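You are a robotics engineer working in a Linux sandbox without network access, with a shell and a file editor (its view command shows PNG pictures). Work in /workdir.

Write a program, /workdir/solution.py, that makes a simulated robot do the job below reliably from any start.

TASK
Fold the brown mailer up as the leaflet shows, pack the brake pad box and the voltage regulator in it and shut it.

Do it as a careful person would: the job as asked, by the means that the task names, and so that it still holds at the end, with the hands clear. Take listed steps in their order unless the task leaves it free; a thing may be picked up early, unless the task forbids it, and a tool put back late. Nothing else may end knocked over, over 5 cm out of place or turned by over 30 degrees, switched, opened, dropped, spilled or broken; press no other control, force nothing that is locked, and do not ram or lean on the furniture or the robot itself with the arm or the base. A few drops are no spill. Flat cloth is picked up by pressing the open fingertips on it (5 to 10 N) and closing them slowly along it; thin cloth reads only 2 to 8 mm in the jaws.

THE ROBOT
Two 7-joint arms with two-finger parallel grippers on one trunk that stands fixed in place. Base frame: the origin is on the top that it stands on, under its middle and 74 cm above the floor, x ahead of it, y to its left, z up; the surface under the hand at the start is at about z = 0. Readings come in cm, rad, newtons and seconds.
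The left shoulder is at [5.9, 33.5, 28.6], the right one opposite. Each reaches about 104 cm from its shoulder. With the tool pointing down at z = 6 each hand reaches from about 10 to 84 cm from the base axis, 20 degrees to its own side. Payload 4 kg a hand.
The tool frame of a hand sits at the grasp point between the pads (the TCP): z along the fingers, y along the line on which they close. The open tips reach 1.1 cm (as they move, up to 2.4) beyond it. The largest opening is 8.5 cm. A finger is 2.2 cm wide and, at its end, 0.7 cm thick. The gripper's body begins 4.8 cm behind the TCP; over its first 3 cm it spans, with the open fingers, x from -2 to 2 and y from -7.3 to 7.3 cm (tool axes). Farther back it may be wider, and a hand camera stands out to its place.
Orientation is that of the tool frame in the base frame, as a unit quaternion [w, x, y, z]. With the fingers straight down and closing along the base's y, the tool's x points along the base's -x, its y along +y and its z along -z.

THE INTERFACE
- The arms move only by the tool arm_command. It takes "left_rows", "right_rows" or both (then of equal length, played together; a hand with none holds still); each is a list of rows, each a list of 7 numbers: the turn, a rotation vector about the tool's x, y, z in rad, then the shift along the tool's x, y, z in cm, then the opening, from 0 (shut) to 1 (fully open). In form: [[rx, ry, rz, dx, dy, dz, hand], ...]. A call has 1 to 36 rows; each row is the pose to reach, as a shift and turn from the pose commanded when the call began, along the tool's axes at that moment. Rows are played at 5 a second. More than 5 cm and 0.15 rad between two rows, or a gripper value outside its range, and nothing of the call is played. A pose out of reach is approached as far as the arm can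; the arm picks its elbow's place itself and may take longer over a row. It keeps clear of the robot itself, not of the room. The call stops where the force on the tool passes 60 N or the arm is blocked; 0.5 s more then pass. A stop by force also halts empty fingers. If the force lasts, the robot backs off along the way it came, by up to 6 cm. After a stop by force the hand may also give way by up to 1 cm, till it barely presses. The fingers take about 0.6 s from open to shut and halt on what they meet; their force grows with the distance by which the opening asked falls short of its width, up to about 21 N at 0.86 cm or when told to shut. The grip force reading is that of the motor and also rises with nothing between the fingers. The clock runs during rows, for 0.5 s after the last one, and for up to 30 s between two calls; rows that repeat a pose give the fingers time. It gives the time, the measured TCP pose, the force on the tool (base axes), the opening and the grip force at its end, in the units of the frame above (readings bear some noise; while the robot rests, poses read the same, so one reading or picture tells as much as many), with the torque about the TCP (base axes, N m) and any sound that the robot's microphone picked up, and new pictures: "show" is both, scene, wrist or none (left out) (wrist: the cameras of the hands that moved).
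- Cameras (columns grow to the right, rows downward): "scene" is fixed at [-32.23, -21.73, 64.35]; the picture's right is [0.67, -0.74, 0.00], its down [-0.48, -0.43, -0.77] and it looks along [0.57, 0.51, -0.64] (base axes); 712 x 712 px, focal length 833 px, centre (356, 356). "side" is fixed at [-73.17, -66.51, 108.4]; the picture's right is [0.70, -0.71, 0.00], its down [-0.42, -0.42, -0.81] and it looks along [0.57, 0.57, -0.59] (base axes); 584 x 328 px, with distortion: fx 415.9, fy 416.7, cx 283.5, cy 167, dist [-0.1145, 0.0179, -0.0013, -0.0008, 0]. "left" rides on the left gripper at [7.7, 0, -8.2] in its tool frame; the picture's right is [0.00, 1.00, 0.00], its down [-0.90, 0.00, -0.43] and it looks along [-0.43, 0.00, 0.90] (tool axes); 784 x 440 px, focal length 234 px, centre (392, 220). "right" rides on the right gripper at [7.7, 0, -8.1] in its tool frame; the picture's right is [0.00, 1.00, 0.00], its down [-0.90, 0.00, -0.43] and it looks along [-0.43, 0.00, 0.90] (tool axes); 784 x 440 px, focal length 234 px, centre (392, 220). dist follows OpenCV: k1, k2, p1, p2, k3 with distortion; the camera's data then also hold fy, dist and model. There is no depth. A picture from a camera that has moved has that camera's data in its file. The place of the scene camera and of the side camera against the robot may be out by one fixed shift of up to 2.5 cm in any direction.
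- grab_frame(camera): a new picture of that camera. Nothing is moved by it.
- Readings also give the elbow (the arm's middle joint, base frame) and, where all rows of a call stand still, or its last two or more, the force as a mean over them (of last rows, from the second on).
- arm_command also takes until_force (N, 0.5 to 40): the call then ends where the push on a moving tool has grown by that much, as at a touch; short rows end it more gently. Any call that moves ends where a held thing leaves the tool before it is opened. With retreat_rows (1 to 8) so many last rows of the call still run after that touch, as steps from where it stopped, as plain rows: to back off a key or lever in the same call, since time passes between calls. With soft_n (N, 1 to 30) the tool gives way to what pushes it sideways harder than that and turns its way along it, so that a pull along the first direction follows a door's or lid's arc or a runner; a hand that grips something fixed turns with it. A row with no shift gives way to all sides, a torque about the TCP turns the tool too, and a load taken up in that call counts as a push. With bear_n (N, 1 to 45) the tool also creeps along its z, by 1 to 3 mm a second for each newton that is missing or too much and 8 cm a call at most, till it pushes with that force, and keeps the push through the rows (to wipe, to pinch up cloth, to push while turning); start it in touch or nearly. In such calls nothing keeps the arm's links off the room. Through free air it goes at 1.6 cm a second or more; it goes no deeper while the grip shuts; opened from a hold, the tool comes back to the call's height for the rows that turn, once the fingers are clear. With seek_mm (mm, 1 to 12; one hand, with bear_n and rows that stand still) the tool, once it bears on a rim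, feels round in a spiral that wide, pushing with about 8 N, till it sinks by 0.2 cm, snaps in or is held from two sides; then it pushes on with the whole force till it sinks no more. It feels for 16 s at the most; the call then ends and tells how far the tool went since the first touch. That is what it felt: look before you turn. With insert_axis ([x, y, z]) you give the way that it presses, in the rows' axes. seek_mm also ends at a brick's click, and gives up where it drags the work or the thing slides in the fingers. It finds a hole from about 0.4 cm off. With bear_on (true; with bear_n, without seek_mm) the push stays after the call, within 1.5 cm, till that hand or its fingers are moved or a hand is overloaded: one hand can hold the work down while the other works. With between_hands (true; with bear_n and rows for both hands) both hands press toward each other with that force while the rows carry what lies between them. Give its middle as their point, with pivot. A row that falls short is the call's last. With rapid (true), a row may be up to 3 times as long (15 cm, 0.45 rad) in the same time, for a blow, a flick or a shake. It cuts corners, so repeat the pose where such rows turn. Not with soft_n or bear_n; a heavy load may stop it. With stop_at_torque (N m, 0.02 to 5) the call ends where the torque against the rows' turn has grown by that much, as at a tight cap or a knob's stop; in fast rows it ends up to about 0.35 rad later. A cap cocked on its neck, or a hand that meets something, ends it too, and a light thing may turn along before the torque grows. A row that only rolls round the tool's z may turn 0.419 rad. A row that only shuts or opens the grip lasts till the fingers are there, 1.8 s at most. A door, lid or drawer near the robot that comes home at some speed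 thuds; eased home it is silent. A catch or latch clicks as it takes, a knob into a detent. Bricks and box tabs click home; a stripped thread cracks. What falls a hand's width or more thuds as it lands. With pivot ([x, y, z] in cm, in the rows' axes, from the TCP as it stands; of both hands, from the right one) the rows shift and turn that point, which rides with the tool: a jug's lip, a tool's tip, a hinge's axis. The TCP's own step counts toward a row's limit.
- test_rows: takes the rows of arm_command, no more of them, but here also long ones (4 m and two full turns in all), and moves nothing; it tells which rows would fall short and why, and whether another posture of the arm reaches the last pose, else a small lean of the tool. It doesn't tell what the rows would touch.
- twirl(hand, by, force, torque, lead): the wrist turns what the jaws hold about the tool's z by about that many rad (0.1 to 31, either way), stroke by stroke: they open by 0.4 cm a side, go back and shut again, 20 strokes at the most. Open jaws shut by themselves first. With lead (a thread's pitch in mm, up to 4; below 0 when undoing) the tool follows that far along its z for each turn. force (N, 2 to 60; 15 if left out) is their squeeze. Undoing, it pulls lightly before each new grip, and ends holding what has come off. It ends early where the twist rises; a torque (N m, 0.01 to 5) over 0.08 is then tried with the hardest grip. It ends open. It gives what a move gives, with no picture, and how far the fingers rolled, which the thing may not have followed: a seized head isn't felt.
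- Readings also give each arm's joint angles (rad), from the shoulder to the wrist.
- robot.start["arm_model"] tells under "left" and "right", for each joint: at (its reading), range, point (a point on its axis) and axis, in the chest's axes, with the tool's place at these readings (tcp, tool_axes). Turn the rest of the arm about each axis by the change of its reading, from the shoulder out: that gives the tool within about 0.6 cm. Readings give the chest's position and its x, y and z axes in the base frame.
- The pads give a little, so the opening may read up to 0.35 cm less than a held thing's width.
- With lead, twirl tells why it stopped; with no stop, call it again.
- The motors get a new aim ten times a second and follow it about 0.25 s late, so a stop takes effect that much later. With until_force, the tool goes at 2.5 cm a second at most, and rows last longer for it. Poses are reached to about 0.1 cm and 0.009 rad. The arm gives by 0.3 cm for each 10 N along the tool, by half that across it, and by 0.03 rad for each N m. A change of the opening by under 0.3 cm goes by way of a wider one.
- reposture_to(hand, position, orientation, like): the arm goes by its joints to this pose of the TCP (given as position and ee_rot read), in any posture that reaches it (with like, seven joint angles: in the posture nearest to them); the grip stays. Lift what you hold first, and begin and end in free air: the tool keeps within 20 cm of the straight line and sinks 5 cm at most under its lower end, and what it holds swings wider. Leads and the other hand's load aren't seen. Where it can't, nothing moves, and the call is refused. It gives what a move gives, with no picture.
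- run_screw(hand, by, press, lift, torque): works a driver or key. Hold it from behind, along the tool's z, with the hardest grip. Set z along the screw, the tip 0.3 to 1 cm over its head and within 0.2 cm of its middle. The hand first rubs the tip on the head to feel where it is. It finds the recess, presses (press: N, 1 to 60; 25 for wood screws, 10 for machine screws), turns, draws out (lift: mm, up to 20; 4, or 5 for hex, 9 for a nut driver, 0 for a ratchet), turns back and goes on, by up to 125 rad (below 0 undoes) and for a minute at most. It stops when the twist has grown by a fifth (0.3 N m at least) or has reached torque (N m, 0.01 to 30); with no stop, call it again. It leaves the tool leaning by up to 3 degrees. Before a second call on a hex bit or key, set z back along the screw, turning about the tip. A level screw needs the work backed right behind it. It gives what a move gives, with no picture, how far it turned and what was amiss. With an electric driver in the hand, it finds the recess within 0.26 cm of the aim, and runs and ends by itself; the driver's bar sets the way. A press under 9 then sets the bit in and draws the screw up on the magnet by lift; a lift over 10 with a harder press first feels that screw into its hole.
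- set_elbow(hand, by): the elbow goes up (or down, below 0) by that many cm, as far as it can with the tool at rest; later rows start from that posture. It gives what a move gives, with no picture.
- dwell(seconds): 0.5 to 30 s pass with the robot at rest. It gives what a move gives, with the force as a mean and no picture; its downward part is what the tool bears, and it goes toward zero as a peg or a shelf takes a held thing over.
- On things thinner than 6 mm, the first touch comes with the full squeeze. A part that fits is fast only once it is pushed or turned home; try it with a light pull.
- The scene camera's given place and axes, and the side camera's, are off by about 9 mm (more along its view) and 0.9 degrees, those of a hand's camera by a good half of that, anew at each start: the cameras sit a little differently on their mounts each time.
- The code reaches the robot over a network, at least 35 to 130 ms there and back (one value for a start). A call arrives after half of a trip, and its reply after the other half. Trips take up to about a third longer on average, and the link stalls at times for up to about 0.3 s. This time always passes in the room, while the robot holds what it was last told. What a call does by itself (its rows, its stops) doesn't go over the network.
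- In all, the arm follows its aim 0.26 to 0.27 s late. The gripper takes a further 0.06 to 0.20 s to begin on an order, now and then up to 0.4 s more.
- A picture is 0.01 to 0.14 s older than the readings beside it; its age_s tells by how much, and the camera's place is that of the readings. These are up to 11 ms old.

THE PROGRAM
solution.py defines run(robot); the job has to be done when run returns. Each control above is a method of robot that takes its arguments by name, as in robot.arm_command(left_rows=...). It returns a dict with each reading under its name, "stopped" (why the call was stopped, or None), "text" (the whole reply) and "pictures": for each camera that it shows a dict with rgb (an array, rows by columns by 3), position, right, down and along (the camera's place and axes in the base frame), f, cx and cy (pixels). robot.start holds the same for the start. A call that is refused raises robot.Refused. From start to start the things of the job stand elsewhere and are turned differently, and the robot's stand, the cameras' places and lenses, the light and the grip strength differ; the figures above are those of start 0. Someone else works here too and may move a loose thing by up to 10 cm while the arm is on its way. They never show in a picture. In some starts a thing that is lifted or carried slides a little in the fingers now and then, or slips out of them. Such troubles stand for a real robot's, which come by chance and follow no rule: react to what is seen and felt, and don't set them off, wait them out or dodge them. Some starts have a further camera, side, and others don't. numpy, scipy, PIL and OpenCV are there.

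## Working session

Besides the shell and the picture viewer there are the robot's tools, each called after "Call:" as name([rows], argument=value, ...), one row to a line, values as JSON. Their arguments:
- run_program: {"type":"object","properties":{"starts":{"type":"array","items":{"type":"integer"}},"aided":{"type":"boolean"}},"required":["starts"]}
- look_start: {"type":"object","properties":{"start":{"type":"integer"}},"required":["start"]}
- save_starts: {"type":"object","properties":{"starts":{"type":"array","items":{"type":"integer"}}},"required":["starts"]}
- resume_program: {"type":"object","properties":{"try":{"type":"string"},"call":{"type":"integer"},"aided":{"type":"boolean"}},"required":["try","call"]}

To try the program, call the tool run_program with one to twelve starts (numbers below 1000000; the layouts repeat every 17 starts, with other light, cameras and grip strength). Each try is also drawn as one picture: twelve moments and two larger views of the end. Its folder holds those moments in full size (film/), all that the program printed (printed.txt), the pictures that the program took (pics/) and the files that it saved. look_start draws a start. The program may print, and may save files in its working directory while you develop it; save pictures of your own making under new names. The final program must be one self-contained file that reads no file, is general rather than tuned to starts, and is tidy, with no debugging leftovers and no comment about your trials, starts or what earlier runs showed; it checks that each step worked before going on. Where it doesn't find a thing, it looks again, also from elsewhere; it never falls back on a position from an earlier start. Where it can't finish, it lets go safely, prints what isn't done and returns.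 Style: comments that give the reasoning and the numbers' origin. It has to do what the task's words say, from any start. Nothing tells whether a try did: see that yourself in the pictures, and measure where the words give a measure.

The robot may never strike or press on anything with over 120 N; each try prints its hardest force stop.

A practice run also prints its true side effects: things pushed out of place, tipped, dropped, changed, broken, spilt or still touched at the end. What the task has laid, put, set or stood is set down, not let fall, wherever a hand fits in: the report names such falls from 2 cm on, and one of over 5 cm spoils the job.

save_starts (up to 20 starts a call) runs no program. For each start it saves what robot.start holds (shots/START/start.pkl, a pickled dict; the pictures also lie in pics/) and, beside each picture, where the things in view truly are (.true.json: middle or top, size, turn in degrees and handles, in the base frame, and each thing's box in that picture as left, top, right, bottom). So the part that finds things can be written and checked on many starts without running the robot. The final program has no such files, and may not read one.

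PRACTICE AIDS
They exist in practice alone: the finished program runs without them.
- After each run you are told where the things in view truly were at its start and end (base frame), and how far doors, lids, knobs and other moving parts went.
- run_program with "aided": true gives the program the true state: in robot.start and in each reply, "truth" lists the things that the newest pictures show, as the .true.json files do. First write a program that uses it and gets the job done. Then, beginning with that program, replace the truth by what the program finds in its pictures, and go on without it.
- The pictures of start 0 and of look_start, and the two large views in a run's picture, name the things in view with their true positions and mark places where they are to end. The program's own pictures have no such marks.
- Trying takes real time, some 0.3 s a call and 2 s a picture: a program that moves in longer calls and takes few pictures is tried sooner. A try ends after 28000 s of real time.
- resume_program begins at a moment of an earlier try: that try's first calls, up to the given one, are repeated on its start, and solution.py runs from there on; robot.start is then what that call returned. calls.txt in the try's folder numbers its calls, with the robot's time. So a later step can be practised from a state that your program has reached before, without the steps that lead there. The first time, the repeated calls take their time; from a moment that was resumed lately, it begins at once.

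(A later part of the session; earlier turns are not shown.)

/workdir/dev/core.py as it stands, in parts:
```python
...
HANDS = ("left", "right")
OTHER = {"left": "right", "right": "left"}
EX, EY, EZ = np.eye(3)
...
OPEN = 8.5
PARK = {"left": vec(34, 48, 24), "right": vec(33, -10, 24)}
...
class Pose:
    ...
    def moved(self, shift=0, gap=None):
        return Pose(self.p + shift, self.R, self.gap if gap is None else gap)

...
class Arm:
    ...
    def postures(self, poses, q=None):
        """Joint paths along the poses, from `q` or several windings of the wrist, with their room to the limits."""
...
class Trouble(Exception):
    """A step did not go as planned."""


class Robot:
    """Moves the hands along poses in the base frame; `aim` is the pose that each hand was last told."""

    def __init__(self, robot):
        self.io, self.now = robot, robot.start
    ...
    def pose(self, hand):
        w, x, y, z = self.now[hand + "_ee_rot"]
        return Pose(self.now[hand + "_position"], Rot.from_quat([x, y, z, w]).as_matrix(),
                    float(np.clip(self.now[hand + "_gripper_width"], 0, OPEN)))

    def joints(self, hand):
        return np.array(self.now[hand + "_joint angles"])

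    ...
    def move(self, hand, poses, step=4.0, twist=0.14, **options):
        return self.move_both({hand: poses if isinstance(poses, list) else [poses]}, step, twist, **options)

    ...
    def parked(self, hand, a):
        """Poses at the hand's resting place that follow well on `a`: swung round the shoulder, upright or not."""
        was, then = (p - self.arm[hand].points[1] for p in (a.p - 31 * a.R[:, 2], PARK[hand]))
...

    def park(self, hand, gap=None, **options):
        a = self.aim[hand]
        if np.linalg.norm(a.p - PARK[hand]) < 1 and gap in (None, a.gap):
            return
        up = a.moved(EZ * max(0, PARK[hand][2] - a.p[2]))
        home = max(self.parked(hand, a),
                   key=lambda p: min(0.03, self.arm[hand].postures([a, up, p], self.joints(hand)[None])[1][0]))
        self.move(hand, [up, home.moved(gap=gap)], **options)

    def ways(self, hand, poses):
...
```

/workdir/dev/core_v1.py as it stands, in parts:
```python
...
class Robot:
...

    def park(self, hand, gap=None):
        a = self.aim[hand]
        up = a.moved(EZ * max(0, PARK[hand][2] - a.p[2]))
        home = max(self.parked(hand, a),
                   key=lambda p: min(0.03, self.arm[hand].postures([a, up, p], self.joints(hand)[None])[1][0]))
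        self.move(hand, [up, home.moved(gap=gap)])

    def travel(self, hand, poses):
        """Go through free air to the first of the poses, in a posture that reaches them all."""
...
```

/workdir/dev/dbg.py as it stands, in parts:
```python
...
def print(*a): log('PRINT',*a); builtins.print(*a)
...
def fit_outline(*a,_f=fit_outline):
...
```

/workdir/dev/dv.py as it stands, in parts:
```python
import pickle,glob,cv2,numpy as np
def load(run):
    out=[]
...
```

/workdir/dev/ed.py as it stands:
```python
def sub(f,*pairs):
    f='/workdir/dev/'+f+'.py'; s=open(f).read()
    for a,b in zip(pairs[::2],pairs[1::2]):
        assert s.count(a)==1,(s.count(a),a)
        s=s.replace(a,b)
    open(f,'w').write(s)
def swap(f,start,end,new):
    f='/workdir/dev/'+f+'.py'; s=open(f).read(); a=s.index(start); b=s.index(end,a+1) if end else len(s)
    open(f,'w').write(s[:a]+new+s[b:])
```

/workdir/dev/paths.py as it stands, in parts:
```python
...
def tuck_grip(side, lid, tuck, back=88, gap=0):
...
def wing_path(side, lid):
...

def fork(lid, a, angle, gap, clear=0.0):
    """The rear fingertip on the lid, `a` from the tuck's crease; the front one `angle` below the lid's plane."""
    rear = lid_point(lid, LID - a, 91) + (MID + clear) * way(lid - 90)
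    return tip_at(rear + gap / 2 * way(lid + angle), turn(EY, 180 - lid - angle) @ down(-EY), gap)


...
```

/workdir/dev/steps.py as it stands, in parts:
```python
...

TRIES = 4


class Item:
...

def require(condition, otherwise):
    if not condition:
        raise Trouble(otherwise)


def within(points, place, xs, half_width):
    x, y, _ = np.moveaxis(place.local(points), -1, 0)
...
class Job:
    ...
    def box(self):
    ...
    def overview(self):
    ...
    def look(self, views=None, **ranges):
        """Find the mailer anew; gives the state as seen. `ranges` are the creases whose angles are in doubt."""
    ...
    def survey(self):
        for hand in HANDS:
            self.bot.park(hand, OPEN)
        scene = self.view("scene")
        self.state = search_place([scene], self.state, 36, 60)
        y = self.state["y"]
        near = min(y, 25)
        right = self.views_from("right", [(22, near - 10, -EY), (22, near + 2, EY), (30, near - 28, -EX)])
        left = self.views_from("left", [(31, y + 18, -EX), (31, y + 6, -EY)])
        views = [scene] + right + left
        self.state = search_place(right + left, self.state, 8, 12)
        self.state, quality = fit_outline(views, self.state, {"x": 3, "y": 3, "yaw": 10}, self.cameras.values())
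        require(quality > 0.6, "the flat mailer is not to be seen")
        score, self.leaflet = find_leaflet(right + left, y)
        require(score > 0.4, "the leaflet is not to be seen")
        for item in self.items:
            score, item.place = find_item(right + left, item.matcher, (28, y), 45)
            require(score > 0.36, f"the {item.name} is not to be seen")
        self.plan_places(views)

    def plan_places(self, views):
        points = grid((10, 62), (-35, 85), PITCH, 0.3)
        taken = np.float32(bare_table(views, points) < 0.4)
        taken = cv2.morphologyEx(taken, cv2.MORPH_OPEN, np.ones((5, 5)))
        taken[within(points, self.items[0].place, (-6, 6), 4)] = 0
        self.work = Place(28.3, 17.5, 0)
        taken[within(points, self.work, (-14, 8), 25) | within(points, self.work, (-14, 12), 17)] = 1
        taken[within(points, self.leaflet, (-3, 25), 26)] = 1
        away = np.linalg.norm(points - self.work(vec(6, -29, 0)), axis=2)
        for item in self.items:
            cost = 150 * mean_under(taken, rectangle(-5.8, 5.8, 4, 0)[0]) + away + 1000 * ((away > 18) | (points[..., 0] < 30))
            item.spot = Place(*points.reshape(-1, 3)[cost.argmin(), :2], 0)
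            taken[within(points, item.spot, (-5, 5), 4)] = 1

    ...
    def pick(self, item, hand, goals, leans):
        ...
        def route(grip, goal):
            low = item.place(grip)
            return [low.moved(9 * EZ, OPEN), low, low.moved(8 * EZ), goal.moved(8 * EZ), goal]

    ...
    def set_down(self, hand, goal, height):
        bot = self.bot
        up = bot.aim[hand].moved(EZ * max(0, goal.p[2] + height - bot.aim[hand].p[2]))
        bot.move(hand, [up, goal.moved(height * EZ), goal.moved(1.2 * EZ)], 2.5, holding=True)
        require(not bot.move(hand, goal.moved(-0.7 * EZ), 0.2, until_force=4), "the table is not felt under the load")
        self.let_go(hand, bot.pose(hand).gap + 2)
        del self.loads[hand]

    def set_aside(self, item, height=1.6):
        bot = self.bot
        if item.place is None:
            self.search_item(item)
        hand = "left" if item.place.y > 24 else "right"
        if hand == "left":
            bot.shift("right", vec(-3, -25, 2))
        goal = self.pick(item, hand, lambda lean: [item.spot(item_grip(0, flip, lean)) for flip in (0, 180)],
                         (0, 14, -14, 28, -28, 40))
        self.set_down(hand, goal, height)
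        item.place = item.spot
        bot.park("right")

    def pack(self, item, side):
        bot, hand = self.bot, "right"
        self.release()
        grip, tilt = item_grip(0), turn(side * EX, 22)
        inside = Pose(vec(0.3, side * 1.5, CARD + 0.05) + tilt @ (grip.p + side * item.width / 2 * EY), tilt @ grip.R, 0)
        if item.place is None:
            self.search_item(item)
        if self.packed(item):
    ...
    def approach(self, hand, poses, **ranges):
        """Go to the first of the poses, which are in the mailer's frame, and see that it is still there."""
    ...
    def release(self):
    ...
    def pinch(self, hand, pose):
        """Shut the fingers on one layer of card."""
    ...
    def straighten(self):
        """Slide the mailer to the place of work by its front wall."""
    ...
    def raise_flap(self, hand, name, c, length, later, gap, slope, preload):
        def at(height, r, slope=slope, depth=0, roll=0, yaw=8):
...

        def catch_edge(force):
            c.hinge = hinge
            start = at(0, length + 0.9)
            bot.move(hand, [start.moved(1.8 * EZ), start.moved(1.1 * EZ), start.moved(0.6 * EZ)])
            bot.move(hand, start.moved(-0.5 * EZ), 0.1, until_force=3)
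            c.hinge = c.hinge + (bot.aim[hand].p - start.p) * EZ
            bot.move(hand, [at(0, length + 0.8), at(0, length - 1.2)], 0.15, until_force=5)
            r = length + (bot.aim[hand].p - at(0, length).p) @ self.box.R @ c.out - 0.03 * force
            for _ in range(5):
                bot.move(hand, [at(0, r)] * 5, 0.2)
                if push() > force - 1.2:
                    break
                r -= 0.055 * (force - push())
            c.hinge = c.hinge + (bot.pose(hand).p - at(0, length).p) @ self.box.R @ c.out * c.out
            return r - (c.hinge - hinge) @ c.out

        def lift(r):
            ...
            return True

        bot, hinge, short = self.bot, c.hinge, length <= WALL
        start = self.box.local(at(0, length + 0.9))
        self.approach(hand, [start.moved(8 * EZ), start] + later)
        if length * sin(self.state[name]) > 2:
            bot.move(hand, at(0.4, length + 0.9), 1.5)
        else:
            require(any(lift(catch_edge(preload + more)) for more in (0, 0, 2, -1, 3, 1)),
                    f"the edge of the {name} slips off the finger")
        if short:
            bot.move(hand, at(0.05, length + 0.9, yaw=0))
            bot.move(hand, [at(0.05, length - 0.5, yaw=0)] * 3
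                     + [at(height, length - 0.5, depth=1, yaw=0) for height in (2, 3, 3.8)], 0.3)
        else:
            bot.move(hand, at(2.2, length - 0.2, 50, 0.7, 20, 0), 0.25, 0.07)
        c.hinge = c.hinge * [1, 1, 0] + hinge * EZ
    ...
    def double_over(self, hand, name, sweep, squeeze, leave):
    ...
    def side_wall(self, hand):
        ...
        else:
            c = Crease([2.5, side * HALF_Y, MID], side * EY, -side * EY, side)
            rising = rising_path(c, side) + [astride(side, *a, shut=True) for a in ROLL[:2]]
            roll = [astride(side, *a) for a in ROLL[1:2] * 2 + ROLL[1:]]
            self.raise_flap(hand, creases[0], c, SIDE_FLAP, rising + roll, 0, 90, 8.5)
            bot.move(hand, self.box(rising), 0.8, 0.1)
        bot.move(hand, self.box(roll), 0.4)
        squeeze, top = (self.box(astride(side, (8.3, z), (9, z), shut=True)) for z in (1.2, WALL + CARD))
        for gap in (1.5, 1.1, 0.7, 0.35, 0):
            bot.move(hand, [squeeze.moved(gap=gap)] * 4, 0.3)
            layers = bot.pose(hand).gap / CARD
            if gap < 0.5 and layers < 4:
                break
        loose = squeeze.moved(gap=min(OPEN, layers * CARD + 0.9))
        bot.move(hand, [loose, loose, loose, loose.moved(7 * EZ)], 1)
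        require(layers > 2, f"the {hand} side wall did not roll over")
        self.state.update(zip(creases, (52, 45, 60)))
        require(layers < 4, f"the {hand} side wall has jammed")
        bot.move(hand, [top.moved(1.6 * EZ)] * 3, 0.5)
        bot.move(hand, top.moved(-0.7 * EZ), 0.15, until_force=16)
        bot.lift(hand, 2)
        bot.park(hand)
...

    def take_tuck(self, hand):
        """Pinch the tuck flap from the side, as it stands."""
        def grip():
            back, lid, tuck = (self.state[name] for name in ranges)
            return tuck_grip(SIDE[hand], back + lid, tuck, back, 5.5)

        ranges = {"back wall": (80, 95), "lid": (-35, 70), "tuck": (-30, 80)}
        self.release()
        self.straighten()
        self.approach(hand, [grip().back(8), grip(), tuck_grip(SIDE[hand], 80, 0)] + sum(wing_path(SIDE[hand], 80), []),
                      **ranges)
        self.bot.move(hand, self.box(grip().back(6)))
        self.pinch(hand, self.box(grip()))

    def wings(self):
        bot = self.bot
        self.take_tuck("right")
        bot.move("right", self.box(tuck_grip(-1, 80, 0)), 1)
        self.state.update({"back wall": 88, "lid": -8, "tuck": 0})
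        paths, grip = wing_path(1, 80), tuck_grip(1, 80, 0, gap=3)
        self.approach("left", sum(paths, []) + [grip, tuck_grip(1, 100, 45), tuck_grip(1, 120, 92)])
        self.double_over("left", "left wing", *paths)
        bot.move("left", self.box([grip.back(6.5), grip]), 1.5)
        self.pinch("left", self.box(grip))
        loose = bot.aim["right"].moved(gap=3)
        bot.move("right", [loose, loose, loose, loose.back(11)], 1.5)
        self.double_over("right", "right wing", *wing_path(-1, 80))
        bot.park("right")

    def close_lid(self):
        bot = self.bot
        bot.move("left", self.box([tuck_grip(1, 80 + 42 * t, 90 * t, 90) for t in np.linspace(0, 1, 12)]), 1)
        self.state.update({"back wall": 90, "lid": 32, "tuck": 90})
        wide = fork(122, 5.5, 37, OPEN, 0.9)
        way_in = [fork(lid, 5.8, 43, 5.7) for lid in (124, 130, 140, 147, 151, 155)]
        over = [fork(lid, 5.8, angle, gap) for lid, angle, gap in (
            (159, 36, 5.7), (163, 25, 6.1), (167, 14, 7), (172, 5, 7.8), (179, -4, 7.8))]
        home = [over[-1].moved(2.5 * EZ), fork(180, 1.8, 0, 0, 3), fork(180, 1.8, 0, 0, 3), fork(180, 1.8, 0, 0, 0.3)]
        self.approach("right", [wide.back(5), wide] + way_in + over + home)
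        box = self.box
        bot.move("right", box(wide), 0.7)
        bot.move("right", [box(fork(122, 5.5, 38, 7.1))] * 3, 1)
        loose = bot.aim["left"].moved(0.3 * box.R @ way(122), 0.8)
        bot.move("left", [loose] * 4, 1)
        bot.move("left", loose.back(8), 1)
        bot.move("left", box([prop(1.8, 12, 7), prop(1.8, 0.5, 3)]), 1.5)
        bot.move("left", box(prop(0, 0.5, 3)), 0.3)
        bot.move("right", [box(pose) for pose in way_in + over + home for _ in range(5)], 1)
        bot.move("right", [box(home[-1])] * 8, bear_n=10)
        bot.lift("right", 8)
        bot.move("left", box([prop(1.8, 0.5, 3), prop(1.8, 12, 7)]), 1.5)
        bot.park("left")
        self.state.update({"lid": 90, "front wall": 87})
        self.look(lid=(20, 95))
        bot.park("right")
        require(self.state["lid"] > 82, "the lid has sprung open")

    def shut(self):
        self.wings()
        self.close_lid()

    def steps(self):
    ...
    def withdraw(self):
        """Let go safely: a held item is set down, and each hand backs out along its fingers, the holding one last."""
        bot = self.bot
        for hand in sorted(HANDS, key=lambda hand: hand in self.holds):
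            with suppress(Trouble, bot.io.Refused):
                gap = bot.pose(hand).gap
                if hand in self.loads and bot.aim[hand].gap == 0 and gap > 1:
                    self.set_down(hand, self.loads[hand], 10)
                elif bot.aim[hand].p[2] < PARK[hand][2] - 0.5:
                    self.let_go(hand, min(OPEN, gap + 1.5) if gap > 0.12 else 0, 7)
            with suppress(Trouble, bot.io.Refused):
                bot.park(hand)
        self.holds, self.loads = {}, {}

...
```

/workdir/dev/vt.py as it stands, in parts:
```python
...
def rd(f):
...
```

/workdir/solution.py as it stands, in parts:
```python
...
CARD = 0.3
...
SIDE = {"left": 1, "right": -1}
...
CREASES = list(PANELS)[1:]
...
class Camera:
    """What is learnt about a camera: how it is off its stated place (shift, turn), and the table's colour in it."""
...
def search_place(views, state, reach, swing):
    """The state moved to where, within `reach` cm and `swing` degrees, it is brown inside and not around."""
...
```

```bash
cd /workdir/dev && cat > e1.py <<'EOF'
from ed import *
sub('core','''    def park(self, hand, gap=None, **options):
        a = self.aim[hand]
        if np.linalg.norm(a.p - PARK[hand]) < 1 and gap in (None, a.gap):
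            return
        up = a.moved(EZ * max(0, PARK[hand][2] - a.p[2]))
        home = max(self.parked(hand, a),
                   key=lambda p: min(0.03, self.arm[hand].postures([a, up, p], self.joints(hand)[None])[1][0]))
        self.move(hand, [up, home.moved(gap=gap)], **options)
''','''    def park(self, hand, gap=None):
        a = self.aim[hand]
        if np.linalg.norm(a.p - PARK[hand]) < 1 and gap in (None, a.gap):
            return
        ways = [[a.moved(EZ * max(0, z - a.p[2])), home] for z in (PARK[hand][2], 14) for home in self.parked(hand, a)]
        up, home = max(ways, key=lambda way: min(0.03, self.arm[hand].postures([a] + way, self.joints(hand)[None])[1][0]))
        self.move(hand, [up, home.moved(gap=gap)])
''')
sub('steps',
'''            return [low.moved(9 * EZ, OPEN), low, low.moved(8 * EZ), goal.moved(8 * EZ), goal]''',
'''            return [low.moved(9 * EZ, OPEN), low, low.moved(8 * EZ), goal.moved(8 * EZ), goal, goal.moved(14 * EZ)]''',
'def set_aside(self, item, height=1.6):','def set_aside(self, item, height=3):',
'''        for item in self.items:
            cost = 150''','''        for item in sorted(self.items, key=lambda item: -item.place.y):
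            cost = 150''',
'''        taken[within(points, self.items[0].place, (-6, 6), 4)] = 0
''','''        taken[within(points, self.items[0].place, (-6, 6), 4)] = 0
''',
'''        require(not bot.move(hand, goal.moved(-0.7 * EZ), 0.2, until_force=4), "the table is not felt under the load")
''','''        bot.move(hand, goal.moved(-0.9 * EZ), 0.2, until_force=4)
        require(abs(bot.aim[hand].p[2] - goal.p[2]) < 0.8, "the table is not felt under the load")
''',
'''        views = [scene] + right + left
        self.state = search_place(right + left, self.state, 8, 12)
        self.state, quality = fit_outline(views, self.state, {"x": 3, "y": 3, "yaw": 10}, self.cameras.values())
''','''        views, doubt = [scene] + right + left, {"x": 3, "y": 3, "yaw": 10}
        seen, self.state = (fit_outline(some, search_place(some, self.state, 8, 12), doubt)[0]
                            for some in ([scene], right + left))
        scene.camera.error[:3] += scene.axes @ [self.state["x"] - seen["x"], self.state["y"] - seen["y"], 0]
        self.state, quality = fit_outline(views, self.state, doubt, self.cameras.values())
''',
'''        for gap in (1.5, 1.1, 0.7, 0.35, 0):
            bot.move(hand, [squeeze.moved(gap=gap)] * 4, 0.3)
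            layers = bot.pose(hand).gap / CARD
            if gap < 0.5 and layers < 4:
                break
''','''        for gaps in (np.linspace(2.2, 1.4, 8), np.linspace(1.4, 0.45, 36), np.linspace(0.45, 0, 18)):
            bot.move(hand, [squeeze.moved(gap=gap) for gap in gaps], 0.3)
            layers = bot.pose(hand).gap / CARD
            if gaps[-1] < 1 and layers < 4:
                break
''',
'''        def catch_edge(force):''','''        def catch_edge(force, press):''',
'''            bot.move(hand, [at(0, length + 0.8), at(0, length - 1.2)], 0.15, until_force=5)''',
'''            bot.move(hand, [at(-press, length + 0.8), at(-press, length - 1.2)], 0.15, until_force=5)''',
'''                bot.move(hand, [at(0, r)] * 5, 0.2)''','''                bot.move(hand, [at(-press, r)] * 5, 0.2)''',
'''            require(any(lift(catch_edge(preload + more)) for more in (0, 0, 2, -1, 3, 1)),''',
'''            require(any(lift(catch_edge(preload + more, press))
                        for more, press in ((0, 0.1), (0, 0.15), (2, 0.05), (-1, 0.2), (3, 0), (1, 0.1))),''',
)
swap('steps','    def take_tuck(self, hand):','    def close_lid(self):','''    def take_tuck(self, hand):
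        """Pinch the tuck flap from the side, as it stands."""
        def grip():
            back, lid, tuck = (self.state[name] for name in ranges)
            return tuck_grip(SIDE[hand], back + lid, tuck, back, 5.5)

        ranges = {"back wall": (80, 95), "lid": (-35, 70), "tuck": (-30, 80)}
        self.release()
        self.straighten()
        self.approach(hand, [grip().back(8), grip()] + lid_work(SIDE[hand]), **ranges)
        self.bot.move(hand, self.box(grip().back(6)))
        self.pinch(hand, self.box(grip()))
        self.bot.move(hand, self.box(tuck_grip(SIDE[hand], 80, 0)), 1)
        self.state.update({"back wall": 88, "lid": -8, "tuck": 0})

    def wings(self):
        bot = self.bot
        hands = ["right", "left"] if self.state["lid"] < 10 else ["left", "right", "left"]
        self.take_tuck(hands[0])
        self.approach(hands[1], lid_work(SIDE[hands[1]]))
        for hand in hands[1:]:
            self.double_over(hand, f"{hand} wing", *wing_path(SIDE[hand], 80))
            grip = tuck_grip(SIDE[hand], 80, 0, gap=3)
            bot.move(hand, self.box([grip.back(6.5), grip]), 1.5)
            self.pinch(hand, self.box(grip))
            loose = bot.aim[OTHER[hand]].moved(gap=3)
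            bot.move(OTHER[hand], [loose, loose, loose, loose.back(11)], 1.5)
        self.double_over("right", "right wing", *wing_path(-1, 80))
        bot.park("right")

''')
sub('paths','def fork(lid,','''def lid_work(side):
    """The poses that a hand has to reach, in one posture, to fold its wing and hold the tuck flap."""
    angles = [(80, 0), (100, 45), (120, 92)] if side > 0 else [(80, 0)]
    return sum(wing_path(side, 80), []) + [tuck_grip(side, *a) for a in angles]


def fork(lid,''')
sub('steps','''        self.look(lid=(20, 95))
        bot.park("right")
        require(self.state["lid"] > 82, "the lid has sprung open")

    def shut(self):
        self.wings()
        self.close_lid()
''','''        bot.park("right")
        self.look(self.overview(), lid=(20, 95))

    def shut(self):
        if self.state["lid"] < SHUT:
            self.wings()
            self.close_lid()
        require(self.state["lid"] >= SHUT, "the lid has sprung open")
''','TRIES = 4\n','TRIES = 4\nSHUT = 72\n',
'''        for hand in sorted(HANDS, key=lambda hand: hand in self.holds):''','''        for hand in sorted(HANDS, key=lambda hand: hand in self.holds):''')
EOF
python3 e1.py && cat vt.py t6.py x2.py
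```

```text
import os,sys,time,pickle,glob; os.chdir('/tmp')
for f in ('core','sight','paths','steps'): exec(compile(open(f'/workdir/dev/{f}.py').read(),f+'.py','exec'))
sys.path.insert(0,'/workdir/dev')
from dv import montage
def rd(f):
    d=pickle.load(open(f if f[0]=='/' else glob.glob('/workdir/runs/'+f+'*.pkl')[0],'rb')); V=[]
    for s in d['views']:
        c=Camera(1,1); vars(c).update(s['cam']); p=dict(s['picture'],rgb=cv2.imdecode(s['picture']['rgb'],1)); V.append(View(p,c,s['balls'])); V[-1].rgb=p['rgb']
    return d,V
def overlay(v,state=None,zoom=1):
    im=v.rgb*(0.55+0.45*v.open[...,None])*1.2; im=cv2.resize(np.clip(im,0,255).astype(np.uint8),None,fx=zoom,fy=zoom,interpolation=cv2.INTER_CUBIC)
    if state:
        flat,p,n=v.outline(panel_frames(state)); m=v.card_edge(p,n,3)
        for q,e in zip(p,m): cv2.circle(im,tuple(np.int32(((q+.5)*zoom-.5)*4)),5,(0,255,0) if abs(e)<1 else (255,255,0) if abs(e)<2 else (255,0,0),-1,shift=2)
    return im
exec(open('/workdir/dev/vt.py').read())
import types
for f in sorted(sum([glob.glob(f'/workdir/runs/{r}*/survey*.pkl') for r in sys.argv[1:]],[])):
    d,V=rd(f); s=int(f.split('start')[1].split('/')[0]); t0=time.time()
    J=Job(types.SimpleNamespace(start=pickle.load(open(f'/workdir/shots/{s%17}/start.pkl','rb'))))
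    J.state.update({k:d['truth'][k] for k in('x','y','yaw')}); y=J.state['y']; J.leaflet=find_leaflet(V[1:],y)[1]; o=[]
    for i in J.items:
        sc,i.place=find_item(V[1:],i.matcher,(28,y),45); o+=[round(sc,2),i.place.local(d['things'][i.name]['centre'])[:2].round(1)]
    J.plan_places(V); print(s,*o,J.leaflet.o.round(1),J.work.o,[i.spot.o[:2] for i in J.items],round(time.time()-t0))
def _att2(self,name,*a,_f=Job.attempt):
    return False if self.work and self.box.y>45 else _f(self,name,*a)
Job.attempt=_att2
TRIES=3
```

```bash
cd /workdir/dev && cat > t7.py <<'EOF'
exec(open('/workdir/dev/vt.py').read())
for f in sorted(sum([glob.glob(f'/workdir/runs/{r}*/survey*.pkl') for r in sys.argv[1:]],[])):
    d,V=rd(f); s=int(f.split('start')[1].split('/')[0]); t0=time.time()
    C=[Camera(1.5,.02),Camera(.5,.01),Camera(.5,.01)]
    for v,k in zip(V,(0,1,1,1,2,2)): v.camera=C[k]
    st=search_place(V[:1],dict(dict.fromkeys(CREASES,0.0),x=18,y=30,yaw=0),36,60); doubt={"x":3,"y":3,"yaw":10}
    seen,st=(fit_outline(some,search_place(some,st,8,12),doubt)[0] for some in (V[:1],V[1:]))
    C[0].error[:3]+=V[0].axes@[st['x']-seen['x'],st['y']-seen['y'],0]
    st,q=fit_outline(V,st,doubt,C)
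    print(s,[round(float(st[k]-d['truth'][k]),2) for k in doubt],[round(float(seen[k]-d['truth'][k]),1) for k in doubt],round(q,2),round(fit_outline(V[:1],st,{'x':.01})[1],2),C[0].error[:3].round(1),np.degrees(C[0].error[3:]).round(1),round(time.time()-t0))
EOF
python3 t7.py 050; grep -h SURVEY ../runs/050*/log.txt | sed 's/.*work//' 
```

```text
10 [-0.15, 0.01, 0.11] [1.1, 1.9, -0.6] 0.97 1.0 [-1.4  1.2  2. ] [-0.2  0.5 -0.6] 2
12 [-0.01, -0.12, 0.14] [1.0, 4.6, -0.7] 0.92 0.96 [0.1 0.9 3.4] [-1.1  0.7 -0.3] 2
13 [-0.06, 0.08, -0.36] [-1.4, -1.3, 1.7] 0.92 0.7 [-0.5  0.6  0.8] [0.7 0.5 1.2] 2
14 [0.1, -0.05, 0.14] [-0.3, -0.4, 0.6] 0.97 0.96 [-0.3 -0.   1.6] [-0.1  0.5  0.4] 2
15 [-0.05, 0.12, -0.21] [-0.2, -0.3, -1.4] 0.96 0.94 [ 0.3 -0.5  3.4] [-0.1  0.1  0. ] 2
16 [-0.05, 0.04, -0.28] [1.0, 0.1, -1.1] 0.94 0.83 [-0.4  0.5  1.8] [-0.1 -0.1 -0. ] 2
17 [0.05, 0.05, -0.04] [0.0, -0.9, -0.3] 0.77 0.82 [-0.6  0.5  2.7] [0.5 0.2 0. ] 2
18 [0.22, -0.08, 0.23] [2.3, 5.2, 0.4] 0.98 0.96 [ 0.2  1.5 -0.8] [-1.   0.8 -0. ] 2
2 [0.08, -0.08, 0.13] [3.8, -2.2, 0.6] 0.84 0.9 [0.8 0.9 2. ] [-1.1  0.1 -0.1] 2
25 [-0.06, -0.12, -0.05] [1.8, 1.9, -0.9] 0.85 0.67 [-1.2  1.3  0.8] [-0.1  0.4  0. ] 2
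28 [0.08, 0.08, -0.17] [1.7, 0.2, 0.0] 0.98 0.97 [-0.4  1.1  1.9] [-0.1 -0.3  0.2] 2
3 [0.17, 0.08, 0.33] [-1.7, 2.4, -0.2] 0.99 1.0 [ 1.9 -0.1  1.1] [-0.5  0.2 -1. ] 2
 (28.3 17.5 0) ['(29.6 -2.6 265)>(34.2 -11.5 0)', '(24.5 41.6 48)>(34.2 -19.5 0)']
 (28.3 17.5 0) ['(28.6 -4.2 210)>(33.0 -11.8 0)', '(33.9 35.4 81)>(34.2 -19.8 0)']
 (28.3 17.5 0) ['(34.1 -3.4 270)>(34.2 -11.5 0)', '(26.2 35.5 342)>(34.2 -19.5 0)']
 (28.3 17.5 0) ['(30.1 0.2 194)>(33.6 -11.5 0)', '(21.5 40.8 328)>(34.2 -19.5 0)']
 (28.3 17.5 0) ['(23.6 -4.6 343)>(34.2 -14.0 0)', '(20.2 41.0 97)>(34.2 -22.0 0)']
 (28.3 17.5 0) ['(27.1 -1.4 192)>(34.2 -11.5 0)', '(21.5 36.9 324)>(34.2 -19.5 0)']
 (28.3 17.5 0) ['(31.6 4.5 188)>(34.2 -11.6 0)', '(25.9 46.0 345)>(34.2 -19.6 0)']
 (28.3 17.5 0) ['(29.1 -4.4 334)>(34.2 -11.5 0)', '(32.5 38.4 150)>(34.2 -19.5 0)']
 (28.3 17.5 0) ['(30.1 31.0 279)>(31.4 -18.8 0)', '(29.6 73.0 155)>(31.1 -26.8 0)']
 (28.3 17.5 0) ['(31.8 -1.1 265)>(34.2 -11.5 0)', '(30.0 38.6 309)>(34.2 -19.5 0)']
 (28.3 17.5 0) ['(33.5 -9.5 279)>(34.2 -11.5 0)', '(27.0 38.0 171)>(34.2 -21.0 0)']
 (28.3 17.5 0) ['(20.8 -4.2 252)>(34.2 -11.5 0)', '(40.2 38.4 48)>(34.2 -19.5 0)']
```

```bash
cd /workdir/dev && python3 - <<'EOF'
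from ed import *
sub('core','''        ways = [[a.moved(EZ''','''        require(np.linalg.norm(self.aim[OTHER[hand]].p - PARK[hand]) > 18, "the other hand is in the way")
        ways = [[a.moved(EZ''','''    """A step did not go as planned."""
''','''    """A step did not go as planned."""


def require(condition, otherwise):
    if not condition:
        raise Trouble(otherwise)
''')
sub('steps','''def require(condition, otherwise):
    if not condition:
        raise Trouble(otherwise)


''','')
EOF
./B x2.py
```

```text
(no output)
```

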